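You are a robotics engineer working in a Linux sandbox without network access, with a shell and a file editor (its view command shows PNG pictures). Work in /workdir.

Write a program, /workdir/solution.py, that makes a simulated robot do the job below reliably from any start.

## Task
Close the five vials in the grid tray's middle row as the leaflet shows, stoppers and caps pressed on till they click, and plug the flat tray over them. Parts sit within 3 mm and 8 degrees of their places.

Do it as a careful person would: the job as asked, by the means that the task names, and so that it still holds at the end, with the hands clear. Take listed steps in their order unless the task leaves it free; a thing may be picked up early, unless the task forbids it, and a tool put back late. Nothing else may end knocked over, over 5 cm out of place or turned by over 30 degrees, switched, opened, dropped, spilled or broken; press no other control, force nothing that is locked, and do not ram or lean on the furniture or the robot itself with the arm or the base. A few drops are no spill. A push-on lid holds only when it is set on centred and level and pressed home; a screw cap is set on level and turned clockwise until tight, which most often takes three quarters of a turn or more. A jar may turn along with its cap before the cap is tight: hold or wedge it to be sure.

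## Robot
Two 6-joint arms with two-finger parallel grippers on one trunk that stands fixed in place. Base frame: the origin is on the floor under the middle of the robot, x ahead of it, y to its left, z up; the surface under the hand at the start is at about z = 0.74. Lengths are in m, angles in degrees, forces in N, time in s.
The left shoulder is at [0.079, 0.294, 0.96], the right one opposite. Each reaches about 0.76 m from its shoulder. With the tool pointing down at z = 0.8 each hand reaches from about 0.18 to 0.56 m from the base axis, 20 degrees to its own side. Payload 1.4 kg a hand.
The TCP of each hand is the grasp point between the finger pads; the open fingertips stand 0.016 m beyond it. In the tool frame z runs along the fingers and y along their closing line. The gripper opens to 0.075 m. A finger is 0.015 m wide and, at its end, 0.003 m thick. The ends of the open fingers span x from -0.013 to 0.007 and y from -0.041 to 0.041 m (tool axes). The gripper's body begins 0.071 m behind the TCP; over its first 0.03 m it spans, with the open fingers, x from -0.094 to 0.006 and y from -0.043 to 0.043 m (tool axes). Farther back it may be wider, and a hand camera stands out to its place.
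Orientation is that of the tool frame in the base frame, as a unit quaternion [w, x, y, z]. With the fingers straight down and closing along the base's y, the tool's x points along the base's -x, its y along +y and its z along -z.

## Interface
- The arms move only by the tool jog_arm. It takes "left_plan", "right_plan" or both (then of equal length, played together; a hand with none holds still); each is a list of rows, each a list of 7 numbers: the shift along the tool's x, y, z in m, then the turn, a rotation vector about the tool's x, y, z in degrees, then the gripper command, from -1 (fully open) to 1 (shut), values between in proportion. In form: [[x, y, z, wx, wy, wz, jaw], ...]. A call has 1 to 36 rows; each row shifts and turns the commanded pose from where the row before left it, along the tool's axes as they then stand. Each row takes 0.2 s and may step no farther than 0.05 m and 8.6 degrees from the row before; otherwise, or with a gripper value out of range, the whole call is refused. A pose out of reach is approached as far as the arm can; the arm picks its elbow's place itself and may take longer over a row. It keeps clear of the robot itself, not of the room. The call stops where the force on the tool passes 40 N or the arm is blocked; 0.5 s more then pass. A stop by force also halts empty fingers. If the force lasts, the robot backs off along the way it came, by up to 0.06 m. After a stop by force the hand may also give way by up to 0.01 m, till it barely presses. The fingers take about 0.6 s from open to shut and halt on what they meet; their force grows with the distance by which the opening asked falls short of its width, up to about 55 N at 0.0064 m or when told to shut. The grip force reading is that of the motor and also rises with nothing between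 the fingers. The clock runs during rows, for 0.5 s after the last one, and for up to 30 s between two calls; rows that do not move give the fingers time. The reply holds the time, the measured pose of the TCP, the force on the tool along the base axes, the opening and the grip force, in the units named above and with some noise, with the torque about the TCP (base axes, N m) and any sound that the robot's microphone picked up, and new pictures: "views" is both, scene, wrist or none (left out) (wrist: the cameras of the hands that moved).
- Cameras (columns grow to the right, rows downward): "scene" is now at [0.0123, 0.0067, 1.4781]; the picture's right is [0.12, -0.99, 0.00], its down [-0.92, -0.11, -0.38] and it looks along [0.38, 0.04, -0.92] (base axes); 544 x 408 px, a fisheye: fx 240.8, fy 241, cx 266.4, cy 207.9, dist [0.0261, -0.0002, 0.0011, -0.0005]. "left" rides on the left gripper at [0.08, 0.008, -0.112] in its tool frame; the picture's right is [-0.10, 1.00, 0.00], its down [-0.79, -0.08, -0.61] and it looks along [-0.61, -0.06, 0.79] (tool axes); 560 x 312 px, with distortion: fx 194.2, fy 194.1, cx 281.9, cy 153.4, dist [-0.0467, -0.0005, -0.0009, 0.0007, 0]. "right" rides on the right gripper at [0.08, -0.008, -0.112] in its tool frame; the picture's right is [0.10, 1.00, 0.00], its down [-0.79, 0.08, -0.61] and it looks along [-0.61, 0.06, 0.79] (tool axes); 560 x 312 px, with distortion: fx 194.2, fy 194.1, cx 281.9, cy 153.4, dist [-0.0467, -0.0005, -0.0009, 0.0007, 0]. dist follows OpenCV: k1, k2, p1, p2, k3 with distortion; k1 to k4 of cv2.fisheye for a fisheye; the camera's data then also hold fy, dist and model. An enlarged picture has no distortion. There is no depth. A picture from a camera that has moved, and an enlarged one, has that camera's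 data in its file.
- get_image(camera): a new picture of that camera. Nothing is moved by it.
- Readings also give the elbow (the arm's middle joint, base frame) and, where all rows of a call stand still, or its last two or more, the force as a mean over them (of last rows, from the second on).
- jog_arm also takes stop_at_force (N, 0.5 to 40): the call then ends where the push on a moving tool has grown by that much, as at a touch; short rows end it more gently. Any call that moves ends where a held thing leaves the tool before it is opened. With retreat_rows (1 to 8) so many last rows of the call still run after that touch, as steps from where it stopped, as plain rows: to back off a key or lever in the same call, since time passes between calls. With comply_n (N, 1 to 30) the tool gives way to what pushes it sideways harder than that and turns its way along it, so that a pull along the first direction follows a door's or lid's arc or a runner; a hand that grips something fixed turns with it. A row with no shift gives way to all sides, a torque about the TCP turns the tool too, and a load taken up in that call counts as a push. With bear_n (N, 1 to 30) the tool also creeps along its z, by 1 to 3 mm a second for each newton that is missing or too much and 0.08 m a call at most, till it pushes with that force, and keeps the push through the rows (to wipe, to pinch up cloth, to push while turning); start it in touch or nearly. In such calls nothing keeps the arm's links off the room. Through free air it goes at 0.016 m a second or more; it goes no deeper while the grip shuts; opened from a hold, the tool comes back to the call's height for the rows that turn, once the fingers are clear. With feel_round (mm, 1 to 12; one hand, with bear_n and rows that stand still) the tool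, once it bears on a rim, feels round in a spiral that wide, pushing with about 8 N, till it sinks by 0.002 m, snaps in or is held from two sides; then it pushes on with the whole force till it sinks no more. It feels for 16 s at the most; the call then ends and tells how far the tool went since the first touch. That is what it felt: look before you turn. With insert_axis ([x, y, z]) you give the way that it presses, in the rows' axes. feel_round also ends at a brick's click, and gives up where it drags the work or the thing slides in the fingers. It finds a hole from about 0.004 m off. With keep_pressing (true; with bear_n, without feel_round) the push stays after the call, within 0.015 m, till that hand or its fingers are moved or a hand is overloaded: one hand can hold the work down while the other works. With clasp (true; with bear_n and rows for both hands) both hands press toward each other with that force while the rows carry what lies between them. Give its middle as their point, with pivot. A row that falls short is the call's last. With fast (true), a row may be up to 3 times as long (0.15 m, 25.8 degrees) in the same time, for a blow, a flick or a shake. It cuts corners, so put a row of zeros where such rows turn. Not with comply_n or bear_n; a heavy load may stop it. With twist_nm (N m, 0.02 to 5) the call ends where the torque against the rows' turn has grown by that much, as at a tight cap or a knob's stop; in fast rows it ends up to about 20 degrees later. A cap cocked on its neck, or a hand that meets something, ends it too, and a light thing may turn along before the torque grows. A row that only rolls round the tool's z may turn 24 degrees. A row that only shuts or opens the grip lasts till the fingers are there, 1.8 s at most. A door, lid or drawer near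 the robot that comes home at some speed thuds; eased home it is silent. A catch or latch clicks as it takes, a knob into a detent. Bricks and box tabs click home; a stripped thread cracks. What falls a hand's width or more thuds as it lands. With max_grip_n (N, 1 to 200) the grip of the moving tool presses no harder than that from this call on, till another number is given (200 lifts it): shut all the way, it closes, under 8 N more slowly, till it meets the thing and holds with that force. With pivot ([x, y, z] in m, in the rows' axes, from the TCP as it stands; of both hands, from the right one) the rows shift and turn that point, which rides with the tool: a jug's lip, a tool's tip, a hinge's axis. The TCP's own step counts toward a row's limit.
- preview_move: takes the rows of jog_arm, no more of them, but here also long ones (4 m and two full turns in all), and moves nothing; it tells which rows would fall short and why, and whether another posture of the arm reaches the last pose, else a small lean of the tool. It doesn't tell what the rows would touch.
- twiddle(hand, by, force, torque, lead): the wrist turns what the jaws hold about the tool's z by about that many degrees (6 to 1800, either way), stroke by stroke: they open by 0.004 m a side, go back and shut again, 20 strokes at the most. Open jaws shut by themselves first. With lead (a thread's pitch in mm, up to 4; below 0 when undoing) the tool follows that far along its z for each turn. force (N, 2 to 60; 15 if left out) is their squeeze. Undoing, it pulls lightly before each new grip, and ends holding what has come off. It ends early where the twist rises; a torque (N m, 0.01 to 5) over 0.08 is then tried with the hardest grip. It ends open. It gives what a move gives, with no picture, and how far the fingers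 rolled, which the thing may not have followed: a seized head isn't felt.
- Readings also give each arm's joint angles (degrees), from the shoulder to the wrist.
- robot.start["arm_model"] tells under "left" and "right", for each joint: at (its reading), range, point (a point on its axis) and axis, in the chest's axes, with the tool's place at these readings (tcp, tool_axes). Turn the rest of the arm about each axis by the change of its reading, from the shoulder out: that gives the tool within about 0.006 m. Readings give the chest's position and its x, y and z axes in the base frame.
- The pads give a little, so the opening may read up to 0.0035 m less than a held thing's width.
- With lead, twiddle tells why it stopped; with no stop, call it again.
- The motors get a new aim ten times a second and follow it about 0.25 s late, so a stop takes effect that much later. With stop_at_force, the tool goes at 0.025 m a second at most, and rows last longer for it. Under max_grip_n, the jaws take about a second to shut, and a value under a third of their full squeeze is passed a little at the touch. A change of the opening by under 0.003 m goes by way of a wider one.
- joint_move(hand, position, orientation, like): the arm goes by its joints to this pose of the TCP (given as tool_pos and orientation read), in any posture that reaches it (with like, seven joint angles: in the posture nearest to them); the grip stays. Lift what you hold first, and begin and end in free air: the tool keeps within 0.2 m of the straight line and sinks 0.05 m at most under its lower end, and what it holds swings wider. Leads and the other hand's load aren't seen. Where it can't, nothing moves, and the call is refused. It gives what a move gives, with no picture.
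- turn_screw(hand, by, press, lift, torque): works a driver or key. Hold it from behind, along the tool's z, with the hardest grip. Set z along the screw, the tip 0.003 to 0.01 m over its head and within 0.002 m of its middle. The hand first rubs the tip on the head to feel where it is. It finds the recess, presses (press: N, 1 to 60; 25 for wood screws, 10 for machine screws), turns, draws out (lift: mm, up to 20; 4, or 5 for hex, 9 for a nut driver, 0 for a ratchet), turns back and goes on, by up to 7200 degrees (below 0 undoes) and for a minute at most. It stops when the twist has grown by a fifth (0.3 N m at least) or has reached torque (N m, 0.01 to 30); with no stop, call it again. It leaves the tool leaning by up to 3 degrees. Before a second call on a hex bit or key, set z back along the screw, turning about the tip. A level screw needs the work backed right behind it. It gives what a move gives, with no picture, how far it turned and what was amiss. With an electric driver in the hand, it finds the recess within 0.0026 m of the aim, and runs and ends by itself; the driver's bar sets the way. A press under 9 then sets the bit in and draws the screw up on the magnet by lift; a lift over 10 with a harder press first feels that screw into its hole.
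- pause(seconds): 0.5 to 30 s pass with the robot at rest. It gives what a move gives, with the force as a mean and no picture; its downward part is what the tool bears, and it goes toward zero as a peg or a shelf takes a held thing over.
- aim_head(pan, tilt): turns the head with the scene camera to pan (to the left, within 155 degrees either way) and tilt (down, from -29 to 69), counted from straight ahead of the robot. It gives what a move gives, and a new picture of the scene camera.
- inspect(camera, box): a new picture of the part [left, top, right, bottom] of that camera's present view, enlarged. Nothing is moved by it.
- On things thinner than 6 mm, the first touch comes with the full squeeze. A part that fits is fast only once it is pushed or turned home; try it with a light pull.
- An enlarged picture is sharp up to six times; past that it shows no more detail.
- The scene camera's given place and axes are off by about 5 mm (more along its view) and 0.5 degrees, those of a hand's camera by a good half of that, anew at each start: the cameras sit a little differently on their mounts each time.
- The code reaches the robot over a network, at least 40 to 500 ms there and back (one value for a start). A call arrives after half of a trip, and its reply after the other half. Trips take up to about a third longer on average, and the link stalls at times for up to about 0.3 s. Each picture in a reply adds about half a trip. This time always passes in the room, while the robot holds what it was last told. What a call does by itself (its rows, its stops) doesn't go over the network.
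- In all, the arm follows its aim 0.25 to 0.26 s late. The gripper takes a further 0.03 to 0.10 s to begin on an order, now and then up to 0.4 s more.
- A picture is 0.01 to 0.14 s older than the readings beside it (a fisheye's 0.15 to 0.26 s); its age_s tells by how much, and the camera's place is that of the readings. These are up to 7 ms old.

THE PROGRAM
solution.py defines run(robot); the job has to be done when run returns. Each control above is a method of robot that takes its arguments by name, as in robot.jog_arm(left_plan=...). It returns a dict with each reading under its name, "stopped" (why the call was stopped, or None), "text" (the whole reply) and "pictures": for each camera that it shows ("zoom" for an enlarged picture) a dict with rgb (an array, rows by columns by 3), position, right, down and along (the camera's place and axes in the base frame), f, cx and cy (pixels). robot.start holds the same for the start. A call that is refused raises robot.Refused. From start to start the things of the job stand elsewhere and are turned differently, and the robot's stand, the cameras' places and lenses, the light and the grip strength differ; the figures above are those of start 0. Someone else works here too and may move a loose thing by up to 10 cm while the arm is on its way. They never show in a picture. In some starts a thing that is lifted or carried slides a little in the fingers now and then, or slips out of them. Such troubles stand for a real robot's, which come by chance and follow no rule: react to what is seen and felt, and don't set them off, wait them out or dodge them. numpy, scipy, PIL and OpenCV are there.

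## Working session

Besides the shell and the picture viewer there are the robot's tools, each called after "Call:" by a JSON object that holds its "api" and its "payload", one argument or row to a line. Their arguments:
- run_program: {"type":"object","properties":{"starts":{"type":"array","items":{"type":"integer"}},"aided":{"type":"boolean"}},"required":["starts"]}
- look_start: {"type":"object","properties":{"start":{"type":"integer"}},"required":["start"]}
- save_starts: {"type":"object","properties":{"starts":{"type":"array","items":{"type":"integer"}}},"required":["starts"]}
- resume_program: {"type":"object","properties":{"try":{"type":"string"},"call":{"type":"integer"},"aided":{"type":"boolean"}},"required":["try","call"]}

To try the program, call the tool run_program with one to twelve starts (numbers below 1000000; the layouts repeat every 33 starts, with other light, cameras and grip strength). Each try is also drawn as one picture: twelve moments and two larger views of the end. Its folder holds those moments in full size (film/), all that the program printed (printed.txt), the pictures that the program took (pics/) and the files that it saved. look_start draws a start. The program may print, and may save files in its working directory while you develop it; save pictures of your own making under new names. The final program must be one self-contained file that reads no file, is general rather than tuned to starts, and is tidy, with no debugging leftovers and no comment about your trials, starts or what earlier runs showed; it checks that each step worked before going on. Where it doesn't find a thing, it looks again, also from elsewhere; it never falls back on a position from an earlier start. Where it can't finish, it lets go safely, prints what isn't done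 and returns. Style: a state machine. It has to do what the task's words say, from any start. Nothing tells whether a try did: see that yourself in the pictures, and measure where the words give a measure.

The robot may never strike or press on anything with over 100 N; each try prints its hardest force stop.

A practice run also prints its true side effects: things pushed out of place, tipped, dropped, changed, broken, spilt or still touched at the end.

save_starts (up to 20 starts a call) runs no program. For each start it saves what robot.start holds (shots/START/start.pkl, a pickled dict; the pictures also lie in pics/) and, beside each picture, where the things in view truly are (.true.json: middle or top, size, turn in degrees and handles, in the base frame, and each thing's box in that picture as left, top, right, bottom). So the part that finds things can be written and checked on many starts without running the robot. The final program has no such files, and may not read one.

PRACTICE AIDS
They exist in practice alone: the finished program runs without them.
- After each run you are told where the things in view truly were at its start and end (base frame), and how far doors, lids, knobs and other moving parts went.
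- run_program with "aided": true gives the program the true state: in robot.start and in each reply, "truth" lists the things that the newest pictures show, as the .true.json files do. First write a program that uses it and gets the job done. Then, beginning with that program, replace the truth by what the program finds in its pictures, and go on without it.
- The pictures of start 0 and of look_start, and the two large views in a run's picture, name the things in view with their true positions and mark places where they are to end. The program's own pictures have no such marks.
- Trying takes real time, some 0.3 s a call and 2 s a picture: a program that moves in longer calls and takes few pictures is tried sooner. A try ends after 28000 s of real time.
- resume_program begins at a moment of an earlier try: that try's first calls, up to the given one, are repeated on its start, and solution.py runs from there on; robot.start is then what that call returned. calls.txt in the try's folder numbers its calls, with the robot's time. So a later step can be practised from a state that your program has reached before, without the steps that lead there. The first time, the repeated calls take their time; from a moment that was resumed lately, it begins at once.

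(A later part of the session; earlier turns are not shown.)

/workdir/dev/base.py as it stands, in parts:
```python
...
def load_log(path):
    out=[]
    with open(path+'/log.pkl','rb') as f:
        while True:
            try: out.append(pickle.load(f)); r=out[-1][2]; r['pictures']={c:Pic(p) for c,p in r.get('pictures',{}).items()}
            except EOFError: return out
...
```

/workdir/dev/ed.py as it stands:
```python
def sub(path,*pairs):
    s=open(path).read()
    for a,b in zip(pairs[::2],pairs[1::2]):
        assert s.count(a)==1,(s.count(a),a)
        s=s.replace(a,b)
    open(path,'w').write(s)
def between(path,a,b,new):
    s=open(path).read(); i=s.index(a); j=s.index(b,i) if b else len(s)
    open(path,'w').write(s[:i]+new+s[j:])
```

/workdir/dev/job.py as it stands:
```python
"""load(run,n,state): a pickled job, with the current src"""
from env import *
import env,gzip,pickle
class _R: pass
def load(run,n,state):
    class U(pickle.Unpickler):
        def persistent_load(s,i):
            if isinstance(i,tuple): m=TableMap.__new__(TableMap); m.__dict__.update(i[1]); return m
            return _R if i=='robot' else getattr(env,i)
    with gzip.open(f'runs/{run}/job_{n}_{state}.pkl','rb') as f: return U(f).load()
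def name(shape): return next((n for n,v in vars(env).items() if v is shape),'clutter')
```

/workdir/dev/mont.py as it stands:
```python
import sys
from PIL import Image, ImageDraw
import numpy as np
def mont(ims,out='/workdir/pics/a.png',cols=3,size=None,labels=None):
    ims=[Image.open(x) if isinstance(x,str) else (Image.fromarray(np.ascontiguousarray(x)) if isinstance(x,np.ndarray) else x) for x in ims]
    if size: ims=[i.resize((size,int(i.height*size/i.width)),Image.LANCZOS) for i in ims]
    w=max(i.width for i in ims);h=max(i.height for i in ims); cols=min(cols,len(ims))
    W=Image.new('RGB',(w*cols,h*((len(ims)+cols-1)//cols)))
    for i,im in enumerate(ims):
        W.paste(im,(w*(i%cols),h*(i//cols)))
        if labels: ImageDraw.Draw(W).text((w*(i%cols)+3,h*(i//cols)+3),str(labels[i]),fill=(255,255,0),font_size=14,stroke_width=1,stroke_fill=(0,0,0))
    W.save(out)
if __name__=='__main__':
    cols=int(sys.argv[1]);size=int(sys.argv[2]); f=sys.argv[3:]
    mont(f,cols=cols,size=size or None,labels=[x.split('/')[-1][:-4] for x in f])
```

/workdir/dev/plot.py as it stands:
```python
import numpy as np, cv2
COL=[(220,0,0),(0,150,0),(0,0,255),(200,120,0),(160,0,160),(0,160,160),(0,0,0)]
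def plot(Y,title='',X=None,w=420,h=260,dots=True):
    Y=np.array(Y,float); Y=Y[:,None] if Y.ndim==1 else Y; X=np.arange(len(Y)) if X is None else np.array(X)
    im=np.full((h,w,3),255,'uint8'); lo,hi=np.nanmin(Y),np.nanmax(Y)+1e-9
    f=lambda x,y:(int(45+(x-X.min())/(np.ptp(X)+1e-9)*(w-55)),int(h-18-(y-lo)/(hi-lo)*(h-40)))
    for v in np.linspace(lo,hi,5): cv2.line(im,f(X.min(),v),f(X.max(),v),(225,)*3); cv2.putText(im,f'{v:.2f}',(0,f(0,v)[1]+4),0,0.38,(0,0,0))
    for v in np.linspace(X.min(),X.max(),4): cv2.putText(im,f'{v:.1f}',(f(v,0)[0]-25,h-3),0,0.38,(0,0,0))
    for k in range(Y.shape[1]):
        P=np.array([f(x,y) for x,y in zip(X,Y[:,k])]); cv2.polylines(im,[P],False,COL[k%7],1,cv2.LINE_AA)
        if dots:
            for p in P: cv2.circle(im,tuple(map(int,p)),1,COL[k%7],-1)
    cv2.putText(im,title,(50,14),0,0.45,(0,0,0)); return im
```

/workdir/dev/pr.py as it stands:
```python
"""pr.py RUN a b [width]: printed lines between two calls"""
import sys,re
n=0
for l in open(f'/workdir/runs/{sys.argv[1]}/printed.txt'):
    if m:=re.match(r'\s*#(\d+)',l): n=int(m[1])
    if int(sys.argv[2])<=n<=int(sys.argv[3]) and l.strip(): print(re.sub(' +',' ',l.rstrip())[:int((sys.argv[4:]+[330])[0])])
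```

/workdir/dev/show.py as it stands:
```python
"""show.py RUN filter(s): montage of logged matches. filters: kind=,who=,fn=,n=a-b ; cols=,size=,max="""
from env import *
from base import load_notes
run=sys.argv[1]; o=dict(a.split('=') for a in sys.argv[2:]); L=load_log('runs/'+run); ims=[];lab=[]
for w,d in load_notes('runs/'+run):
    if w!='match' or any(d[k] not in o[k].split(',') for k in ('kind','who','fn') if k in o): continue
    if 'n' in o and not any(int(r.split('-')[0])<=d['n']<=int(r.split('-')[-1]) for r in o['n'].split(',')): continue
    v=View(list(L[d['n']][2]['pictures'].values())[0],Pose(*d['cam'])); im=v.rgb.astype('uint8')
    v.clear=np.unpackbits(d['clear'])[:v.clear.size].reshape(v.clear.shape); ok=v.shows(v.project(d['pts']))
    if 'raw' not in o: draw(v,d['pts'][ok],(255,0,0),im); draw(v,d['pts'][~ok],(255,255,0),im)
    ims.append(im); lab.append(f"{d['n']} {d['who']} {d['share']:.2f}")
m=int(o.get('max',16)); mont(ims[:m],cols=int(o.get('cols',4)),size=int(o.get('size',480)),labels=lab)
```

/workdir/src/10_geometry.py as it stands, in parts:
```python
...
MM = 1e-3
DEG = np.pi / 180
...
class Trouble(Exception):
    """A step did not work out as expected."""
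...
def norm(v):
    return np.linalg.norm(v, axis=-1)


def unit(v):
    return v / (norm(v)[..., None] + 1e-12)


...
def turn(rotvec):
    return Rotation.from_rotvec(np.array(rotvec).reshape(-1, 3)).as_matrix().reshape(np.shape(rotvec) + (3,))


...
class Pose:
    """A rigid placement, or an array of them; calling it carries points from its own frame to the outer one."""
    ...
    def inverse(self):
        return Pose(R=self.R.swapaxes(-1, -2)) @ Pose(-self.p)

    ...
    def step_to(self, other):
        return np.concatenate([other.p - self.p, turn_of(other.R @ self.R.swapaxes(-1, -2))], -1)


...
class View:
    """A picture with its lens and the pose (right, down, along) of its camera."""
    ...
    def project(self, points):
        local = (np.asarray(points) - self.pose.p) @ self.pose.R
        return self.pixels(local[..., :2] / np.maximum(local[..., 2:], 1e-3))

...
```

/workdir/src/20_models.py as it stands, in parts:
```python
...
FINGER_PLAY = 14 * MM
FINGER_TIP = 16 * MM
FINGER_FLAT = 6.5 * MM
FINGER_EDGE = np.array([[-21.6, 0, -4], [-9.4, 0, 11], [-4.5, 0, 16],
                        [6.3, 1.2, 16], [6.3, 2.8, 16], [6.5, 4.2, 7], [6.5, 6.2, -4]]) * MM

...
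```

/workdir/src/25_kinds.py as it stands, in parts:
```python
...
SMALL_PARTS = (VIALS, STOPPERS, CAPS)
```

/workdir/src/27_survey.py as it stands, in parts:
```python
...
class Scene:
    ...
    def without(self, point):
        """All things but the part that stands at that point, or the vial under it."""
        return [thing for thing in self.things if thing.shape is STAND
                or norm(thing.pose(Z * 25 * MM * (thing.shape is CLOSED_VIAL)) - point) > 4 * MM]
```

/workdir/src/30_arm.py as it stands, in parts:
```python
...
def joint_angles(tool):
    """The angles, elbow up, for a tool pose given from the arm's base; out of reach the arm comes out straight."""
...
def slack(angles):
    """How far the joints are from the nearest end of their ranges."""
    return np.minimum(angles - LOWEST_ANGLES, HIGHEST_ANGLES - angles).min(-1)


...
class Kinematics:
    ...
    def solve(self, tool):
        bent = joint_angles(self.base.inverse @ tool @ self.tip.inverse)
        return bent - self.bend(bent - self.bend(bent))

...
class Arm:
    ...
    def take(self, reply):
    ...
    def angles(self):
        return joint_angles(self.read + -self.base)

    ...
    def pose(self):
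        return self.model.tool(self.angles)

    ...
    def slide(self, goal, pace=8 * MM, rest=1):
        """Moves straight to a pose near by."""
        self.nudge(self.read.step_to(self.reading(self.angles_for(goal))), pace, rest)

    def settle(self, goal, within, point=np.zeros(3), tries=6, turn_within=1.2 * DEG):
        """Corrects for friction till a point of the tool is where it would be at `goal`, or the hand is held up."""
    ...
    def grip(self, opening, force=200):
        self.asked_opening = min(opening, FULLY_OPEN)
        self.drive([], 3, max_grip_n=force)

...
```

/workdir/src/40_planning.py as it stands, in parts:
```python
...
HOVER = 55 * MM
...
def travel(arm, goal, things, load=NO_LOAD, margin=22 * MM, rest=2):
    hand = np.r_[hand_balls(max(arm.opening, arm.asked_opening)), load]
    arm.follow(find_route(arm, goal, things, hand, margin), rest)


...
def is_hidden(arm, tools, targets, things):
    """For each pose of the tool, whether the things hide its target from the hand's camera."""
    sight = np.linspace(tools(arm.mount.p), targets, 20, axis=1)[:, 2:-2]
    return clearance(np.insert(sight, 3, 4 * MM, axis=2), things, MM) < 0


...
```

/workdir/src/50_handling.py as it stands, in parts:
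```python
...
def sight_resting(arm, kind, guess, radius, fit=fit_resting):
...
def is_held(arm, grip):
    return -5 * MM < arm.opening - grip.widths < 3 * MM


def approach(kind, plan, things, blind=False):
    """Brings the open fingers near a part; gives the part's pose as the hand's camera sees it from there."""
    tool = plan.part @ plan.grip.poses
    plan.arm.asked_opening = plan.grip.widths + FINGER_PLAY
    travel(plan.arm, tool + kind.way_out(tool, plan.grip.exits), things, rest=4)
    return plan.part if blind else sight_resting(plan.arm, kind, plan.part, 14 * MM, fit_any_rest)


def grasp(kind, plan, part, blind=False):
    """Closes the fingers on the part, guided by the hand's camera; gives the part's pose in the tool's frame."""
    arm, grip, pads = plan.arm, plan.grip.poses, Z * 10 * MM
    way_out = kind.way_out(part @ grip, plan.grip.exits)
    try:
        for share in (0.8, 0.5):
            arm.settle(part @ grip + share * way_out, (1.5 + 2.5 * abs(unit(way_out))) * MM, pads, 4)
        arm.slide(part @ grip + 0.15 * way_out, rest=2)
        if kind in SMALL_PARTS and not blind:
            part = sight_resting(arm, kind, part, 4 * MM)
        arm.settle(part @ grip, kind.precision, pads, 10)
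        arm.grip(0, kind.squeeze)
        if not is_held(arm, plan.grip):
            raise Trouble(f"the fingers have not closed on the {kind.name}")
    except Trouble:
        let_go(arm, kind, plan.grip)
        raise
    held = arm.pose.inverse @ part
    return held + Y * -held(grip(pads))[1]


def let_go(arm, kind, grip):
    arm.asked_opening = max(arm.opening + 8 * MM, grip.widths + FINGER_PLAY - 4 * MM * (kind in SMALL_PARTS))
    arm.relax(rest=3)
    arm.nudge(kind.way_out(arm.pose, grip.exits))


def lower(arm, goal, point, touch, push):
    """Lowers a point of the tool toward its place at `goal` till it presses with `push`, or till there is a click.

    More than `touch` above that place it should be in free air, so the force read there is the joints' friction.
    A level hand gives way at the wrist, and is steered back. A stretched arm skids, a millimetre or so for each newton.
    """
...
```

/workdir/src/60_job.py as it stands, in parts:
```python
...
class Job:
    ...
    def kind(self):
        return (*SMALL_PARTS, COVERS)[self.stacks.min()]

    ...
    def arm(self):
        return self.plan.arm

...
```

```bash
cd /workdir/dev; export OMP_NUM_THREADS=1 OPENBLAS_NUM_THREADS=1
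cat > t68.py <<'E'
from job import *
L=load_log('runs/037_start56'); j=load('037_start56',884,'pick'); a=j.arm; aim=a.aim
goal=j.plan.part@j.plan.grip.poses
print('errors',a.model.errors[:11]/DEG,a.model.errors[17:20]*1e3,'goal angles',a.model.solve(goal)/DEG)
for i in range(885,904):
    n,k,r=L[i]
    if n!='jog_arm': continue
    for row in k['right_plan']: aim=aim@Pose(row[:3],turn(np.array(row[3:6])*DEG))
    a.take(r)
    print(i,'aim',aim.p*1e3,joint_angles(aim+-a.base)[1:4]/DEG,'read',a.angles[1:4]/DEG,'miss',(a.pose(Z*.01)-goal(Z*.01))*1e3,a.pose.step_to(goal)[3:]/DEG)
print(L[900][2]['text'][:400]); print(L[901][2]['text'][:500]); print(L[0][2]['arm_model']['right']['range'],L[0][2]['arm_model']['right']['at'],L[900][2]['right_joint angles'])
E
python3 t68.py | tr -s ' '
```

```text
errors [-0.3 -1. -0.2 -5.1 0.9 -0.4 0.2 -0.1 0. -0.1 -0.4] [-24.4 -1.5 0.2] goal angles [ 19.2 78. -50.4 21.1 14.9 -14.3]
885 aim [661.6 -56.6 773.1] [ 75.3 -50.8 24.1] read [ 75.7 -52. 25. ] miss [ 2.3 -3.1 26.3] [0.6 0.3 0. ]
886 aim [660. -54.4 768.7] [ 75.4 -49.8 23. ] read [ 76. -51.6 24.1] miss [ 1.8 -0.9 22.2] [ 0.5 0.4 -0.1]
887 aim [658.8 -53.8 767.1] [ 75.2 -49.1 22.5] read [ 76. -51.3 24. ] miss [ 0.5 -0.4 20.9] [ 0.1 0. -0.4]
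888 aim [658.4 -53.5 761.3] [ 75.7 -48.6 21.5] read [ 76.5 -50.9 23. ] miss [-0.3 1.5 14.9] [-0.1 -0.1 -0.1]
889 aim [658.6 -54.5 759.6] [ 75.7 -48.4 21.2] read [ 76.4 -50.4 22.7] miss [-0.6 0.7 13.8] [-0.1 -0.2 0. ]
890 aim [659.3 -55.2 749.5] [ 76.9 -48.4 20. ] read [ 77.9 -50.9 21.8] miss [-0.1 -0.3 2.5] [ 0. -0.2 0.1]
891 aim [659.3 -55. 747.7] [ 77.1 -48.2 19.6] read [ 78.4 -51.5 21.6] miss [1.6 0.5 1.8] [-0.2 0.1 0. ]
892 aim [658.2 -55.3 746.5] [ 76.8 -47.5 19.2] read [ 77.6 -49.5 19.9] miss [1.2 1. 1.6] [-0.3 0.6 0.1]
893 aim [657.4 -55.9 745.4] [ 77. -47.7 19.6] read [ 77.2 -48.5 18.9] miss [1.3 0.9 1.3] [-0.4 0.9 -0.1]
894 aim [656.6 -56.6 744.6] [ 77.3 -48.5 20.6] read [ 77.7 -49.6 19.9] miss [1.5 0.3 1.2] [-0.3 0.6 0.1]
895 aim [655.6 -56.8 743.8] [ 77.4 -48.7 21. ] read [ 77.7 -49.8 20. ] miss [1.5 1. 1.5] [-0.3 0.6 0.1]
896 aim [654.5 -57.5 742.8] [ 77.4 -48.7 21.3] read [ 77.7 -49.8 20.2] miss [1. 0.9 1.2] [-0.2 0.5 0.1]
897 aim [653.8 -58.1 742. ] [ 77.5 -48.9 21.6] read [ 78.1 -50.6 20.7] miss [1.4 0.8 1.1] [-0.2 0.3 -0.1]
898 aim [652.9 -58.6 741.2] [ 77.4 -48.5 21.6] read [ 77.7 -49.8 20.3] miss [0.4 1.2 1.1] [-0.2 0.4 -0. ]
899 aim [652.6 -59.4 740.5] [ 77.5 -48.7 21.9] read [ 77.6 -49.3 19.5] miss [1.4 0.7 0.7] [-0.3 0.7 0.1]
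900 aim [651.6 -59.9 740. ] [ 77.7 -49.1 22.6] read [ 78. -50.3 20.6] miss [1.4 0.1 0.9] [-0.2 0.4 0.1]
901 aim [651.6 -59.9 740. ] [ 77.7 -49.1 22.6] read [ 77.9 -49.9 21.9] miss [-4.5 -1.1 -3.9] [ 0.2 -1.2 0. ]
902 aim [656.3 -56.8 744.2] [ 77.8 -49.6 21.6] read [ 78.2 -51.1 21.8] miss [ 0.2 -2. -0.3] [ 0.2 -0.3 0.3]
903 aim [656.3 -56.9 769.2] [ 75.1 -49.9 24.6] read [ 76.1 -51. 24.3] miss [-1.8 -1.3 17.5] [ 0.3 -0.7 0.1]
t: 1148.0
left_tool_pos: [0.1784, 0.5426, 0.9967]
left_orientation: [0.05, -0.553, 0.831, 0.011]
left_ft_force: [-1.1, 0.4, 0.3]
left_wrist_torque: [0.05, -0.02, -0.02]
left_gripper_width: 0.0354
left_gripper_force: 0.0
left_joint angles: [-65.6, 4.0, 0.0, 96.0, 74.4, 87.9, 1.8]
left_elbow: [0.0749, 0.334, 1.2222]
right_tool_pos: [0.6631, -0.0564, 0.7488]
right_orientation: [0.348, -0.31, 0.874, 0
t: 1150.6
left_tool_pos: [0.1784, 0.5426, 0.9967]
left_orientation: [0.05, -0.553, 0.831, 0.011]
left_ft_force: [-0.3, 0.8, 0.2]
left_mean force: [0.25, 0.44, 0.14]
left_wrist_torque: [0.01, -0.03, -0.02]
left_gripper_width: 0.0354
left_gripper_force: 0.1
left_joint angles: [-65.6, 4.0, 0.0, 96.0, 74.4, 87.9, 1.8]
left_elbow: [0.0749, 0.334, 1.2222]
right_tool_pos: [0.657, -0.0578, 0.7446]
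right_orientation: [0.335, -0.31, 0.879, 0.137]
right_ft_force: [-1.4, -1.5, 2.9]
right_mean force: [-2.52,
[[-148.0, 173.0], [-88.0, 118.0], [0.0, 0.0], [2.0, 175.0], [-88.0, 88.0], [2.0, 178.0], [-118.0, 118.0]] [17.61, 15.45, 0.0, 90.79, 74.13, 89.68, 17.01] [19.1, 78.3, 0.0, 39.1, 20.9, 75.1, -14.2]
```

```bash
cd /workdir/dev; export OMP_NUM_THREADS=1 OPENBLAS_NUM_THREADS=1
cat > t69.py <<'E'
"""growth of aim-read within settle sequences"""
from env import *
import re,collections
G=collections.defaultdict(list)
for run in sorted(glob.glob('runs/'+sys.argv[1]+'*')):
    L=load_log(run); st={}
    for l in open(run+'/printed.txt'):
        if m:=re.match(r'#(\d+) t=\d+ (\w+) (\w+)',l): st[int(m[1])+1]=(m[2],m[3]=='cover')
    def rd(r,s):
        w,x,y,z=r[s+'_orientation']; return Pose(r[s+'_tool_pos'],Rotation.from_quat([x,y,z,w]).as_matrix())
    aim={s:rd(L[0][2],s) for s in ('left','right')}; off={}; seq=[]; state=None
    for i,(n,k,r) in enumerate(L):
        s=next((h for h in aim if h+'_plan' in k),None); two=s and len(k[s+'_plan'])==2 and not any(k[s+'_plan'][1][:6])
        if seq and not two: G[state].append((max(norm(np.array(seq)-seq[0]))*1e3,len(seq)-1,f'{run[14:]}:{i}')); seq=[]
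        state=st.get(i,state)
        if not s: continue
        if two and not seq: seq=[off[s]]
        for row in k[s+'_plan']: aim[s]=aim[s]@Pose(row[:3],turn(np.array(row[3:6])*DEG))
        off[s]=aim[s].p-rd(r,s).p
        if two: seq.append(off[s])
for k,v in G.items():
    g=np.array([x[0] for x in v]); print(k,len(v),np.percentile(g,[50,90,99]),np.bincount([x[1] for x in v]),[('%.0f'%a,b,c) for a,b,c in sorted(v)[-4:]])
E
python3 t69.py 037 | tr -s ' '
```

```text
('PICK', False) 428 [1.3 3.3 6.4] [ 0 172 95 80 25 10 11 7 11 5 12] [('7', 10, '53:811'), ('7', 10, '53:489'), ('8', 10, '53:132'), ('13', 10, '56:901')]
('ALIGN', False) 195 [2.6 6.4 8. ] [ 0 31 44 32 24 12 17 35] [('8', 7, '59:475'), ('8', 7, '80:145'), ('8', 7, '73:199'), ('8', 5, '58:199')]
('CHECK', False) 182 [0.2 0.6 1.6] [ 0 182] [('1', 1, '44:212'), ('2', 1, '59:642'), ('2', 1, '80:706'), ('2', 1, '59:367')]
('SURVEY', False) 20 [1.1 1.6 2. ] [ 0 20] [('2', 1, '56:592'), ('2', 1, '60:744'), ('2', 1, '61:683'), ('2', 1, '58:163')]
('PRESS', False) 62 [5.1 7.6 9.3] [ 0 4 13 15 14 3 6 7] [('8', 4, '59:634'), ('9', 6, '59:716'), ('9', 4, '57:516'), ('10', 7, '58:793')]
('TUG', False) 1 [0.9 0.9 0.9] [0 0 1] [('1', 2, '44:931')]
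('PICK', True) 31 [1.1 2.7 4. ] [ 0 19 8 3 1] [('3', 2, '53:972'), ('3', 4, '59:1018'), ('4', 2, '54:979'), ('4', 2, '59:1013')]
('ALIGN', True) 12 [3.3 6.4 8.2] [0 0 3 2 0 3 1 3] [('5', 7, '58:1173'), ('5', 5, '50:1016'), ('7', 7, '53:1028'), ('8', 7, '44:1041')]
('CARRY', False) 4 [0.5 1.2 1.4] [0 4] [('0', 1, '61:493'), ('1', 1, '61:362'), ('1', 1, '50:882'), ('1', 1, '57:728')]
('HAND_OVER', True) 7 [1. 1.6 1.8] [0 5 2] [('1', 2, '50:1002'), ('1', 1, '58:1148'), ('2', 1, '50:999'), ('2', 1, '58:1154')]
('SET_DOWN', True) 1 [1.2 1.2 1.2] [0 1] [('1', 1, '53:983')]
('CALIBRATE', False) 5 [0.1 0.2 0.2] [0 5] [('0', 1, '60:45'), ('0', 1, '73:37'), ('0', 1, '59:63'), ('0', 1, '54:37')]
('SET_DOWN', False) 1 [0.3 0.3 0.3] [0 1] [('0', 1, '58:670')]
```

```bash
cd /workdir/dev; export OMP_NUM_THREADS=1 OPENBLAS_NUM_THREADS=1
grep -A2 "plan right" ../runs/037_start56/printed.txt | grep -E "plan|any" | tr -s ' ' | cut -c1-75; grep -E "learn|errors" ../runs/037_start56/printed.txt | tr -s ' ' | tr '\n' ' '
cat > t70.py <<'E'
from job import *
import re
for run in sorted(glob.glob('runs/03[1-7]_*')):
    for f in glob.glob(run+'/job_*_search.pkl'): pass
    t=open(run+'/printed.txt').read()
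    for m in re.finditer(r'plan \w+ seat \S+ cost (\d+)\S* part .* tilt [01] .*\n#(\d+) t=\d+ PICK (cap|stopper|vial)',t):
        if int(m[1])<8: continue
        try: j=load(run[5:],int(m[2]),'pick')
        except Exception as e: continue
        if not j.blind: continue
        p=j.plan; tools=p.part@p.grip.poses+np.outer(np.r_[25:130:15],Z)*MM; oth=j.scene.without(p.part.p)
        v=View(p.arm.lens,p.arm.mount); c=p.part(j.kind.shape.centre)
        print(run[5:],m[2],m[3],p.part.p*1e3,'slant %.0f'%(180-p.grip.poses.tilt/DEG),'hidden',is_hidden(p.arm,tools,c+0*tools.p,oth)*1,'row',v.project(tools.inverse(c))[:,1].round(),'slack',(slack(p.arm.model.solve(tools))/DEG).round())
E
echo; python3 t70.py | tr -s ' '
```

```text
 plan right seat 0 cost 1.5 part [423.3 -10.9 740. ] tilt 0 slant 30 [-5.8 
 #121 any [-1.9 0.1 0. ] [ 0. 0.3 -0. ] tilt 0.3 0.85 309
 plan right seat 2 cost 2.5 part [334.7 273.7 740. ] tilt 0 slant 45 [-7.4 
 #286 any [-2.4 2.5 3.5] [ -0.1 0.3 -70. ] tilt 0.3 0.85 318
 plan right seat 0 cost 0.4 part [ 474.5 -160.9 740. ] tilt 0 slant 35 [-6.
 #475 any [-1.8 0.3 -0.2] [-0.1 0.3 -0. ] tilt 0.3 0.99 114
 plan right seat 0 cost 0.4 part [ 458.3 -328.3 740. ] tilt 0 slant 35 [-6.
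 #829 any [-2.6 0.4 12.7] [162.8 -75.9 0.8] tilt 179.4 1.0 152
 plan right seat 1 cost 12.5 part [657.4 -53.5 740.1] tilt 0 slant 48 [-7.4
 plan right seat 1 cost 12.5 part [657.4 -53.5 740.1] tilt 0 slant 48 [-7.4
 learn 25.2 0.2  learn 4.3 0.6  learn 4.6 1.2  learn 2.8 0.6  learn 1.5 0.7  learn 1.9 1.2  learn 1.4 1.0  errors [-0.8 -1.3 0.3 -4.1 1.9 1.9 0.2 -0.2 -0.1 -0.2 -0.3] [-16.7 -5.7 0.2] mount [-3.3 -2.4 3.8]  learn 30.4 0.3  learn 4.4 2.4  learn 4.1 0.4  learn 2.2 1.4  learn 2.2 1.2  learn 2.5 1.4  learn 1.9 1.5  errors [-0.3 -1. -0.2 -5.1 0.9 -0.4 0.2 -0.1 0. -0.1 -0.4] [-24.4 -1.5 0.2] mount [-2. 1.5 4.3] 
031_start1 1034 cap [ 702. -220.2 740.2] slant 48 hidden [1 1 1 1 1 1 1] row [100. 81. 63. 45. 27. 11. -6.] slack [ 7. 6. 5. 3. -0. -5. -17.]
031_start34 992 cap [ 704. -220.9 741.7] slant 50 hidden [1 1 1 1 1 1 1] row [ 96. 76. 57. 38. 20. 3. -15.] slack [ 9. 8. 7. 5. 3. -1. -6.]
032_start23 899 cap [659.6 -44.5 740.9] slant 50 hidden [1 0 0 0 0 0 0] row [ 97. 77. 57. 38. 19. 1. -17.] slack [10. 9. 8. 6. 4. 1. -4.]Traceback (most recent call last):
  File "/workdir/dev/t70.py", line 5, in <module>
    t=open(run+'/printed.txt').read()
      ~~~~^^^^^^^^^^^^^^^^^^^^
FileNotFoundError: [Errno 2] No such file or directory: 'runs/034_start19/printed.txt'
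```

```bash
cd /workdir/dev; export OMP_NUM_THREADS=1 OPENBLAS_NUM_THREADS=1
python3 - <<'E'
from ed import *
between('../src/50_handling.py','def approach(','def let_go(','''def approach(kind, plan, things, blind=False):
    """Brings the open fingers near a part; gives its pose as the hand's camera sees it from there, or from higher up."""
    arm, part, tool = plan.arm, plan.part, plan.part @ plan.grip.poses
    arm.asked_opening = plan.grip.widths + FINGER_PLAY
    if blind:
        with suppress(Trouble):
            travel(arm, tool + HOVER * Z, things, rest=4)
            part = sight_resting(arm, kind, part, 8 * MM)
    travel(arm, tool + kind.way_out(tool, plan.grip.exits), things, rest=4)
    return part if blind else sight_resting(arm, kind, part, 14 * MM, fit_any_rest)


def close_in(kind, plan, part, blind):
    """Takes the open fingers round the part, guided by the hand's camera; gives the part's pose as last seen."""
    arm, grip = plan.arm, plan.grip.poses
    way_out = kind.way_out(part @ grip, plan.grip.exits)
    for share in (0.8, 0.5):
        arm.settle(part @ grip + share * way_out, (1.5 + 2.5 * abs(unit(way_out))) * MM, PADS, 4)
    arm.slide(part @ grip + 0.15 * way_out, rest=2)
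    if kind in SMALL_PARTS and not blind:
        part = sight_resting(arm, kind, part, 4 * MM)
    arm.settle(part @ grip, kind.precision, PADS, 7)
    if norm(arm.pose(PADS) - part(grip(PADS))) > kind.precision:
        arm.grip(plan.grip.widths + FINGER_PLAY / 2)    # a wide finger may rest on something near by
        arm.settle(part @ grip, kind.precision, PADS, 4)
    if norm((arm.pose(PADS) - part(grip(PADS)))[:2]) > 4 * kind.precision:
        raise Trouble(f"the fingers do not get to the {kind.name}")
    return part


def grasp(kind, plan, part, blind=False):
    """Closes the fingers on the part; gives the part's pose in the tool's frame."""
    try:
        part = close_in(kind, plan, part, blind)
        plan.arm.grip(0, kind.squeeze)
        if not is_held(plan.arm, plan.grip):
            raise Trouble(f"the fingers have not closed on the {kind.name}")
    except Trouble:
        let_go(plan.arm, kind, plan.grip)
        raise
    held = plan.arm.pose.inverse @ part
    return held + Y * -held(plan.grip.poses(PADS))[1]


''')
sub('../src/20_models.py','FINGER_FLAT = 6.5 * MM\n','FINGER_FLAT = 6.5 * MM\nPADS = 10 * MM * Z\n')
E
python3 pr.py 037_start58 470 600 200 | grep -vE "lower" | cut -c1-170 | head -40;  python3 show.py 037_start58 n=490-655 who=insert fn=sight_held cols=4 size=400
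```

```text
 #472 any [ 0.1 -0.6 -2.8] [0.3 0.1 0. ] tilt 0.4 1.0 117
 #477 resting [0.5 2. 0. ] [ 0.2 0. -0. ] tilt 0.5 0.99 118
#487 t=689 CARRY stopper [2 1 1 1 2]
 #489 held [ 0.3 -0.7 3.6] [-0.4 -0.2 -0.2] tilt 0.8 1.0 78
 #490 tray [-1. -1.3 -0.2] [-0.2 -0.1 -0.3] tilt 0.2 0.96 148
#490 t=694 ALIGN stopper [2 1 1 1 2]
 #492 held [-0. 0.1 0.1] [ 0. 0. -0.] tilt 0.3 1.0 79
 #493 tray [-0.2 -0. -0.7] [-0. 0. 0.] tilt 0.2 0.97 145
 #497 held [ 0. -0.1 -0. ] [ 0.2 0.1 -0. ] tilt 0.4 1.0 79
 #498 tray [0.6 0. 0.3] [ 0. 0. -0.] tilt 0.2 0.96 145
#498 t=700 INSERT stopper [2 1 1 1 2]
 #506 held [ 0. -0. -0.] [-0.2 -0.1 -0. ] tilt 1.2 0.91 72
 #507 tray [-0.1 1.2 -1.5] [0.1 0.2 0. ] tilt 0.2 0.97 145
#508 t=708 ALIGN stopper [2 1 1 1 2]
 #510 held [ 0. -0. 0.] [ 0.2 0.1 -0. ] tilt 1.0 1.0 79
 #511 tray [1.4 0.7 2.2] [-0.2 -0.3 0.1] tilt 0.2 0.99 152
 #516 held [-0. 0.1 0. ] [-0. -0. -0.] tilt 0.2 1.0 79
 #517 tray [0.5 0.8 0.5] [ 0. -0.1 0.1] tilt 0.3 0.98 148
#517 t=715 INSERT stopper [2 1 1 1 2]
 #528 held [ 0. -0.1 -0. ] [ 0. 0. -0.] tilt 1.7 0.9 71
 #529 tray [-1.1 0.4 -3.9] [0.4 0.2 0.1] tilt 0.2 0.97 150
#530 t=726 ALIGN stopper [2 1 1 1 2]
 #532 held [-0. 0.1 0. ] [0.1 0.1 0. ] tilt 0.4 1.0 79
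 #533 tray [ 0.1 -1.3 2.7] [-0.3 -0. -0.1] tilt 0.1 0.97 147
 #536 held [ 0. -0. -0.] [-0.1 -0.1 -0. ] tilt 0.1 1.0 79
 #537 tray [-0.7 -1.1 0.7] [-0. -0.1 -0.1] tilt 0.2 0.96 144
#537 t=731 INSERT stopper [2 1 1 1 2]
 #546 held [ 0.1 -0.1 -0. ] [0.2 0.1 0. ] tilt 1.8 1.0 79
 #547 tray [-1.1 0. -2. ] [ 0.1 0.3 -0.1] tilt 0.2 0.97 147
#548 t=740 ALIGN stopper [2 1 1 1 2]
 #550 held [-0.1 0.2 -0. ] [-0.1 -0.1 0. ] tilt 0.2 1.0 78
 #551 tray [ 1.2 -0.5 2.7] [-0.3 -0.2 0. ] tilt 0.3 0.97 146
 #554 held [-0. 0. 0.1] [-0.1 -0.1 -0. ] tilt 0.3 1.0 78
 #555 tray [-0.8 -0.5 -1.1] [ 0.1 0. -0. ] tilt 0.2 0.97 145
#555 t=745 INSERT stopper [2 1 1 1 2]
 #565 held [-0. 0.1 0. ] [-0.1 -0.1 -0. ] tilt 1.2 0.92 72
 #566 tray [-0.6 0.6 -2.2] [ 0.2 0.3 -0.1] tilt 0.3 0.93 139
#567 t=755 ALIGN stopper [2 1 1 1 2]
 #569 held [ 0.1 -0.1 -0. ] [ 0.2 0.2 -0. ] tilt 0.7 1.0 78
 #570 tray [1.4 0.3 3.4] [-0.2 -0.3 0.1] tilt 0.2 0.95 143
```

View /workdir/pics/a.png

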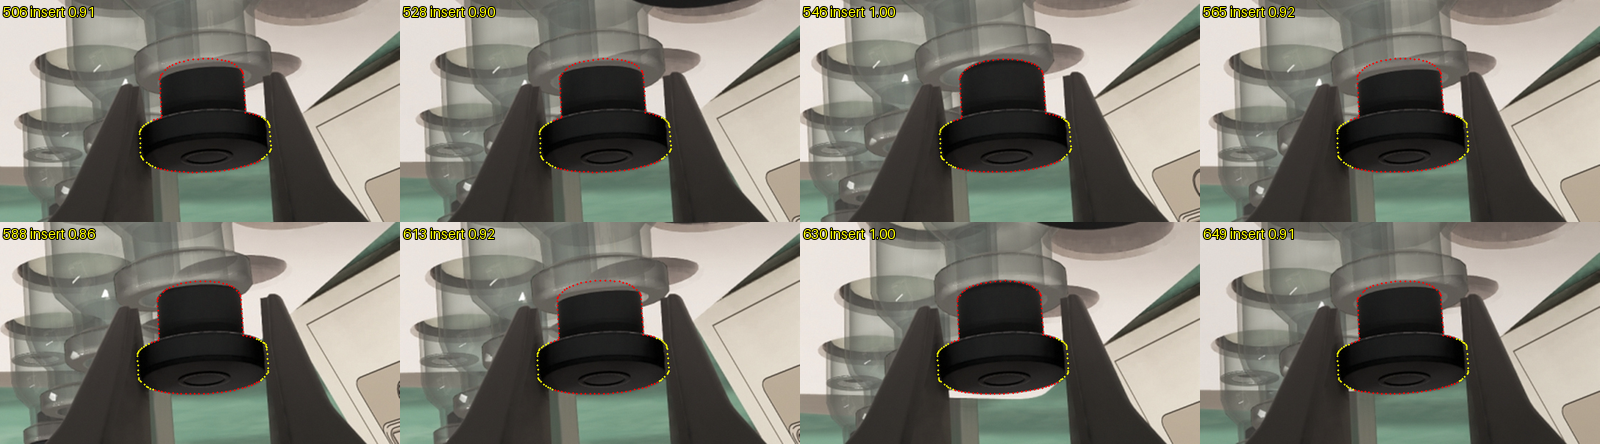

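```bash
cd /workdir && wc -l src/*.py && awk 'length>120' src/*.py
```

```text
   427 src/10_geometry.py
   138 src/20_models.py
   111 src/25_kinds.py
   298 src/27_survey.py
   237 src/30_arm.py
   232 src/40_planning.py
   240 src/50_handling.py
   408 src/60_job.py
  2091 total
    """Brings the open fingers near a part; gives its pose as the hand's camera sees it from there, or from higher up."""
```

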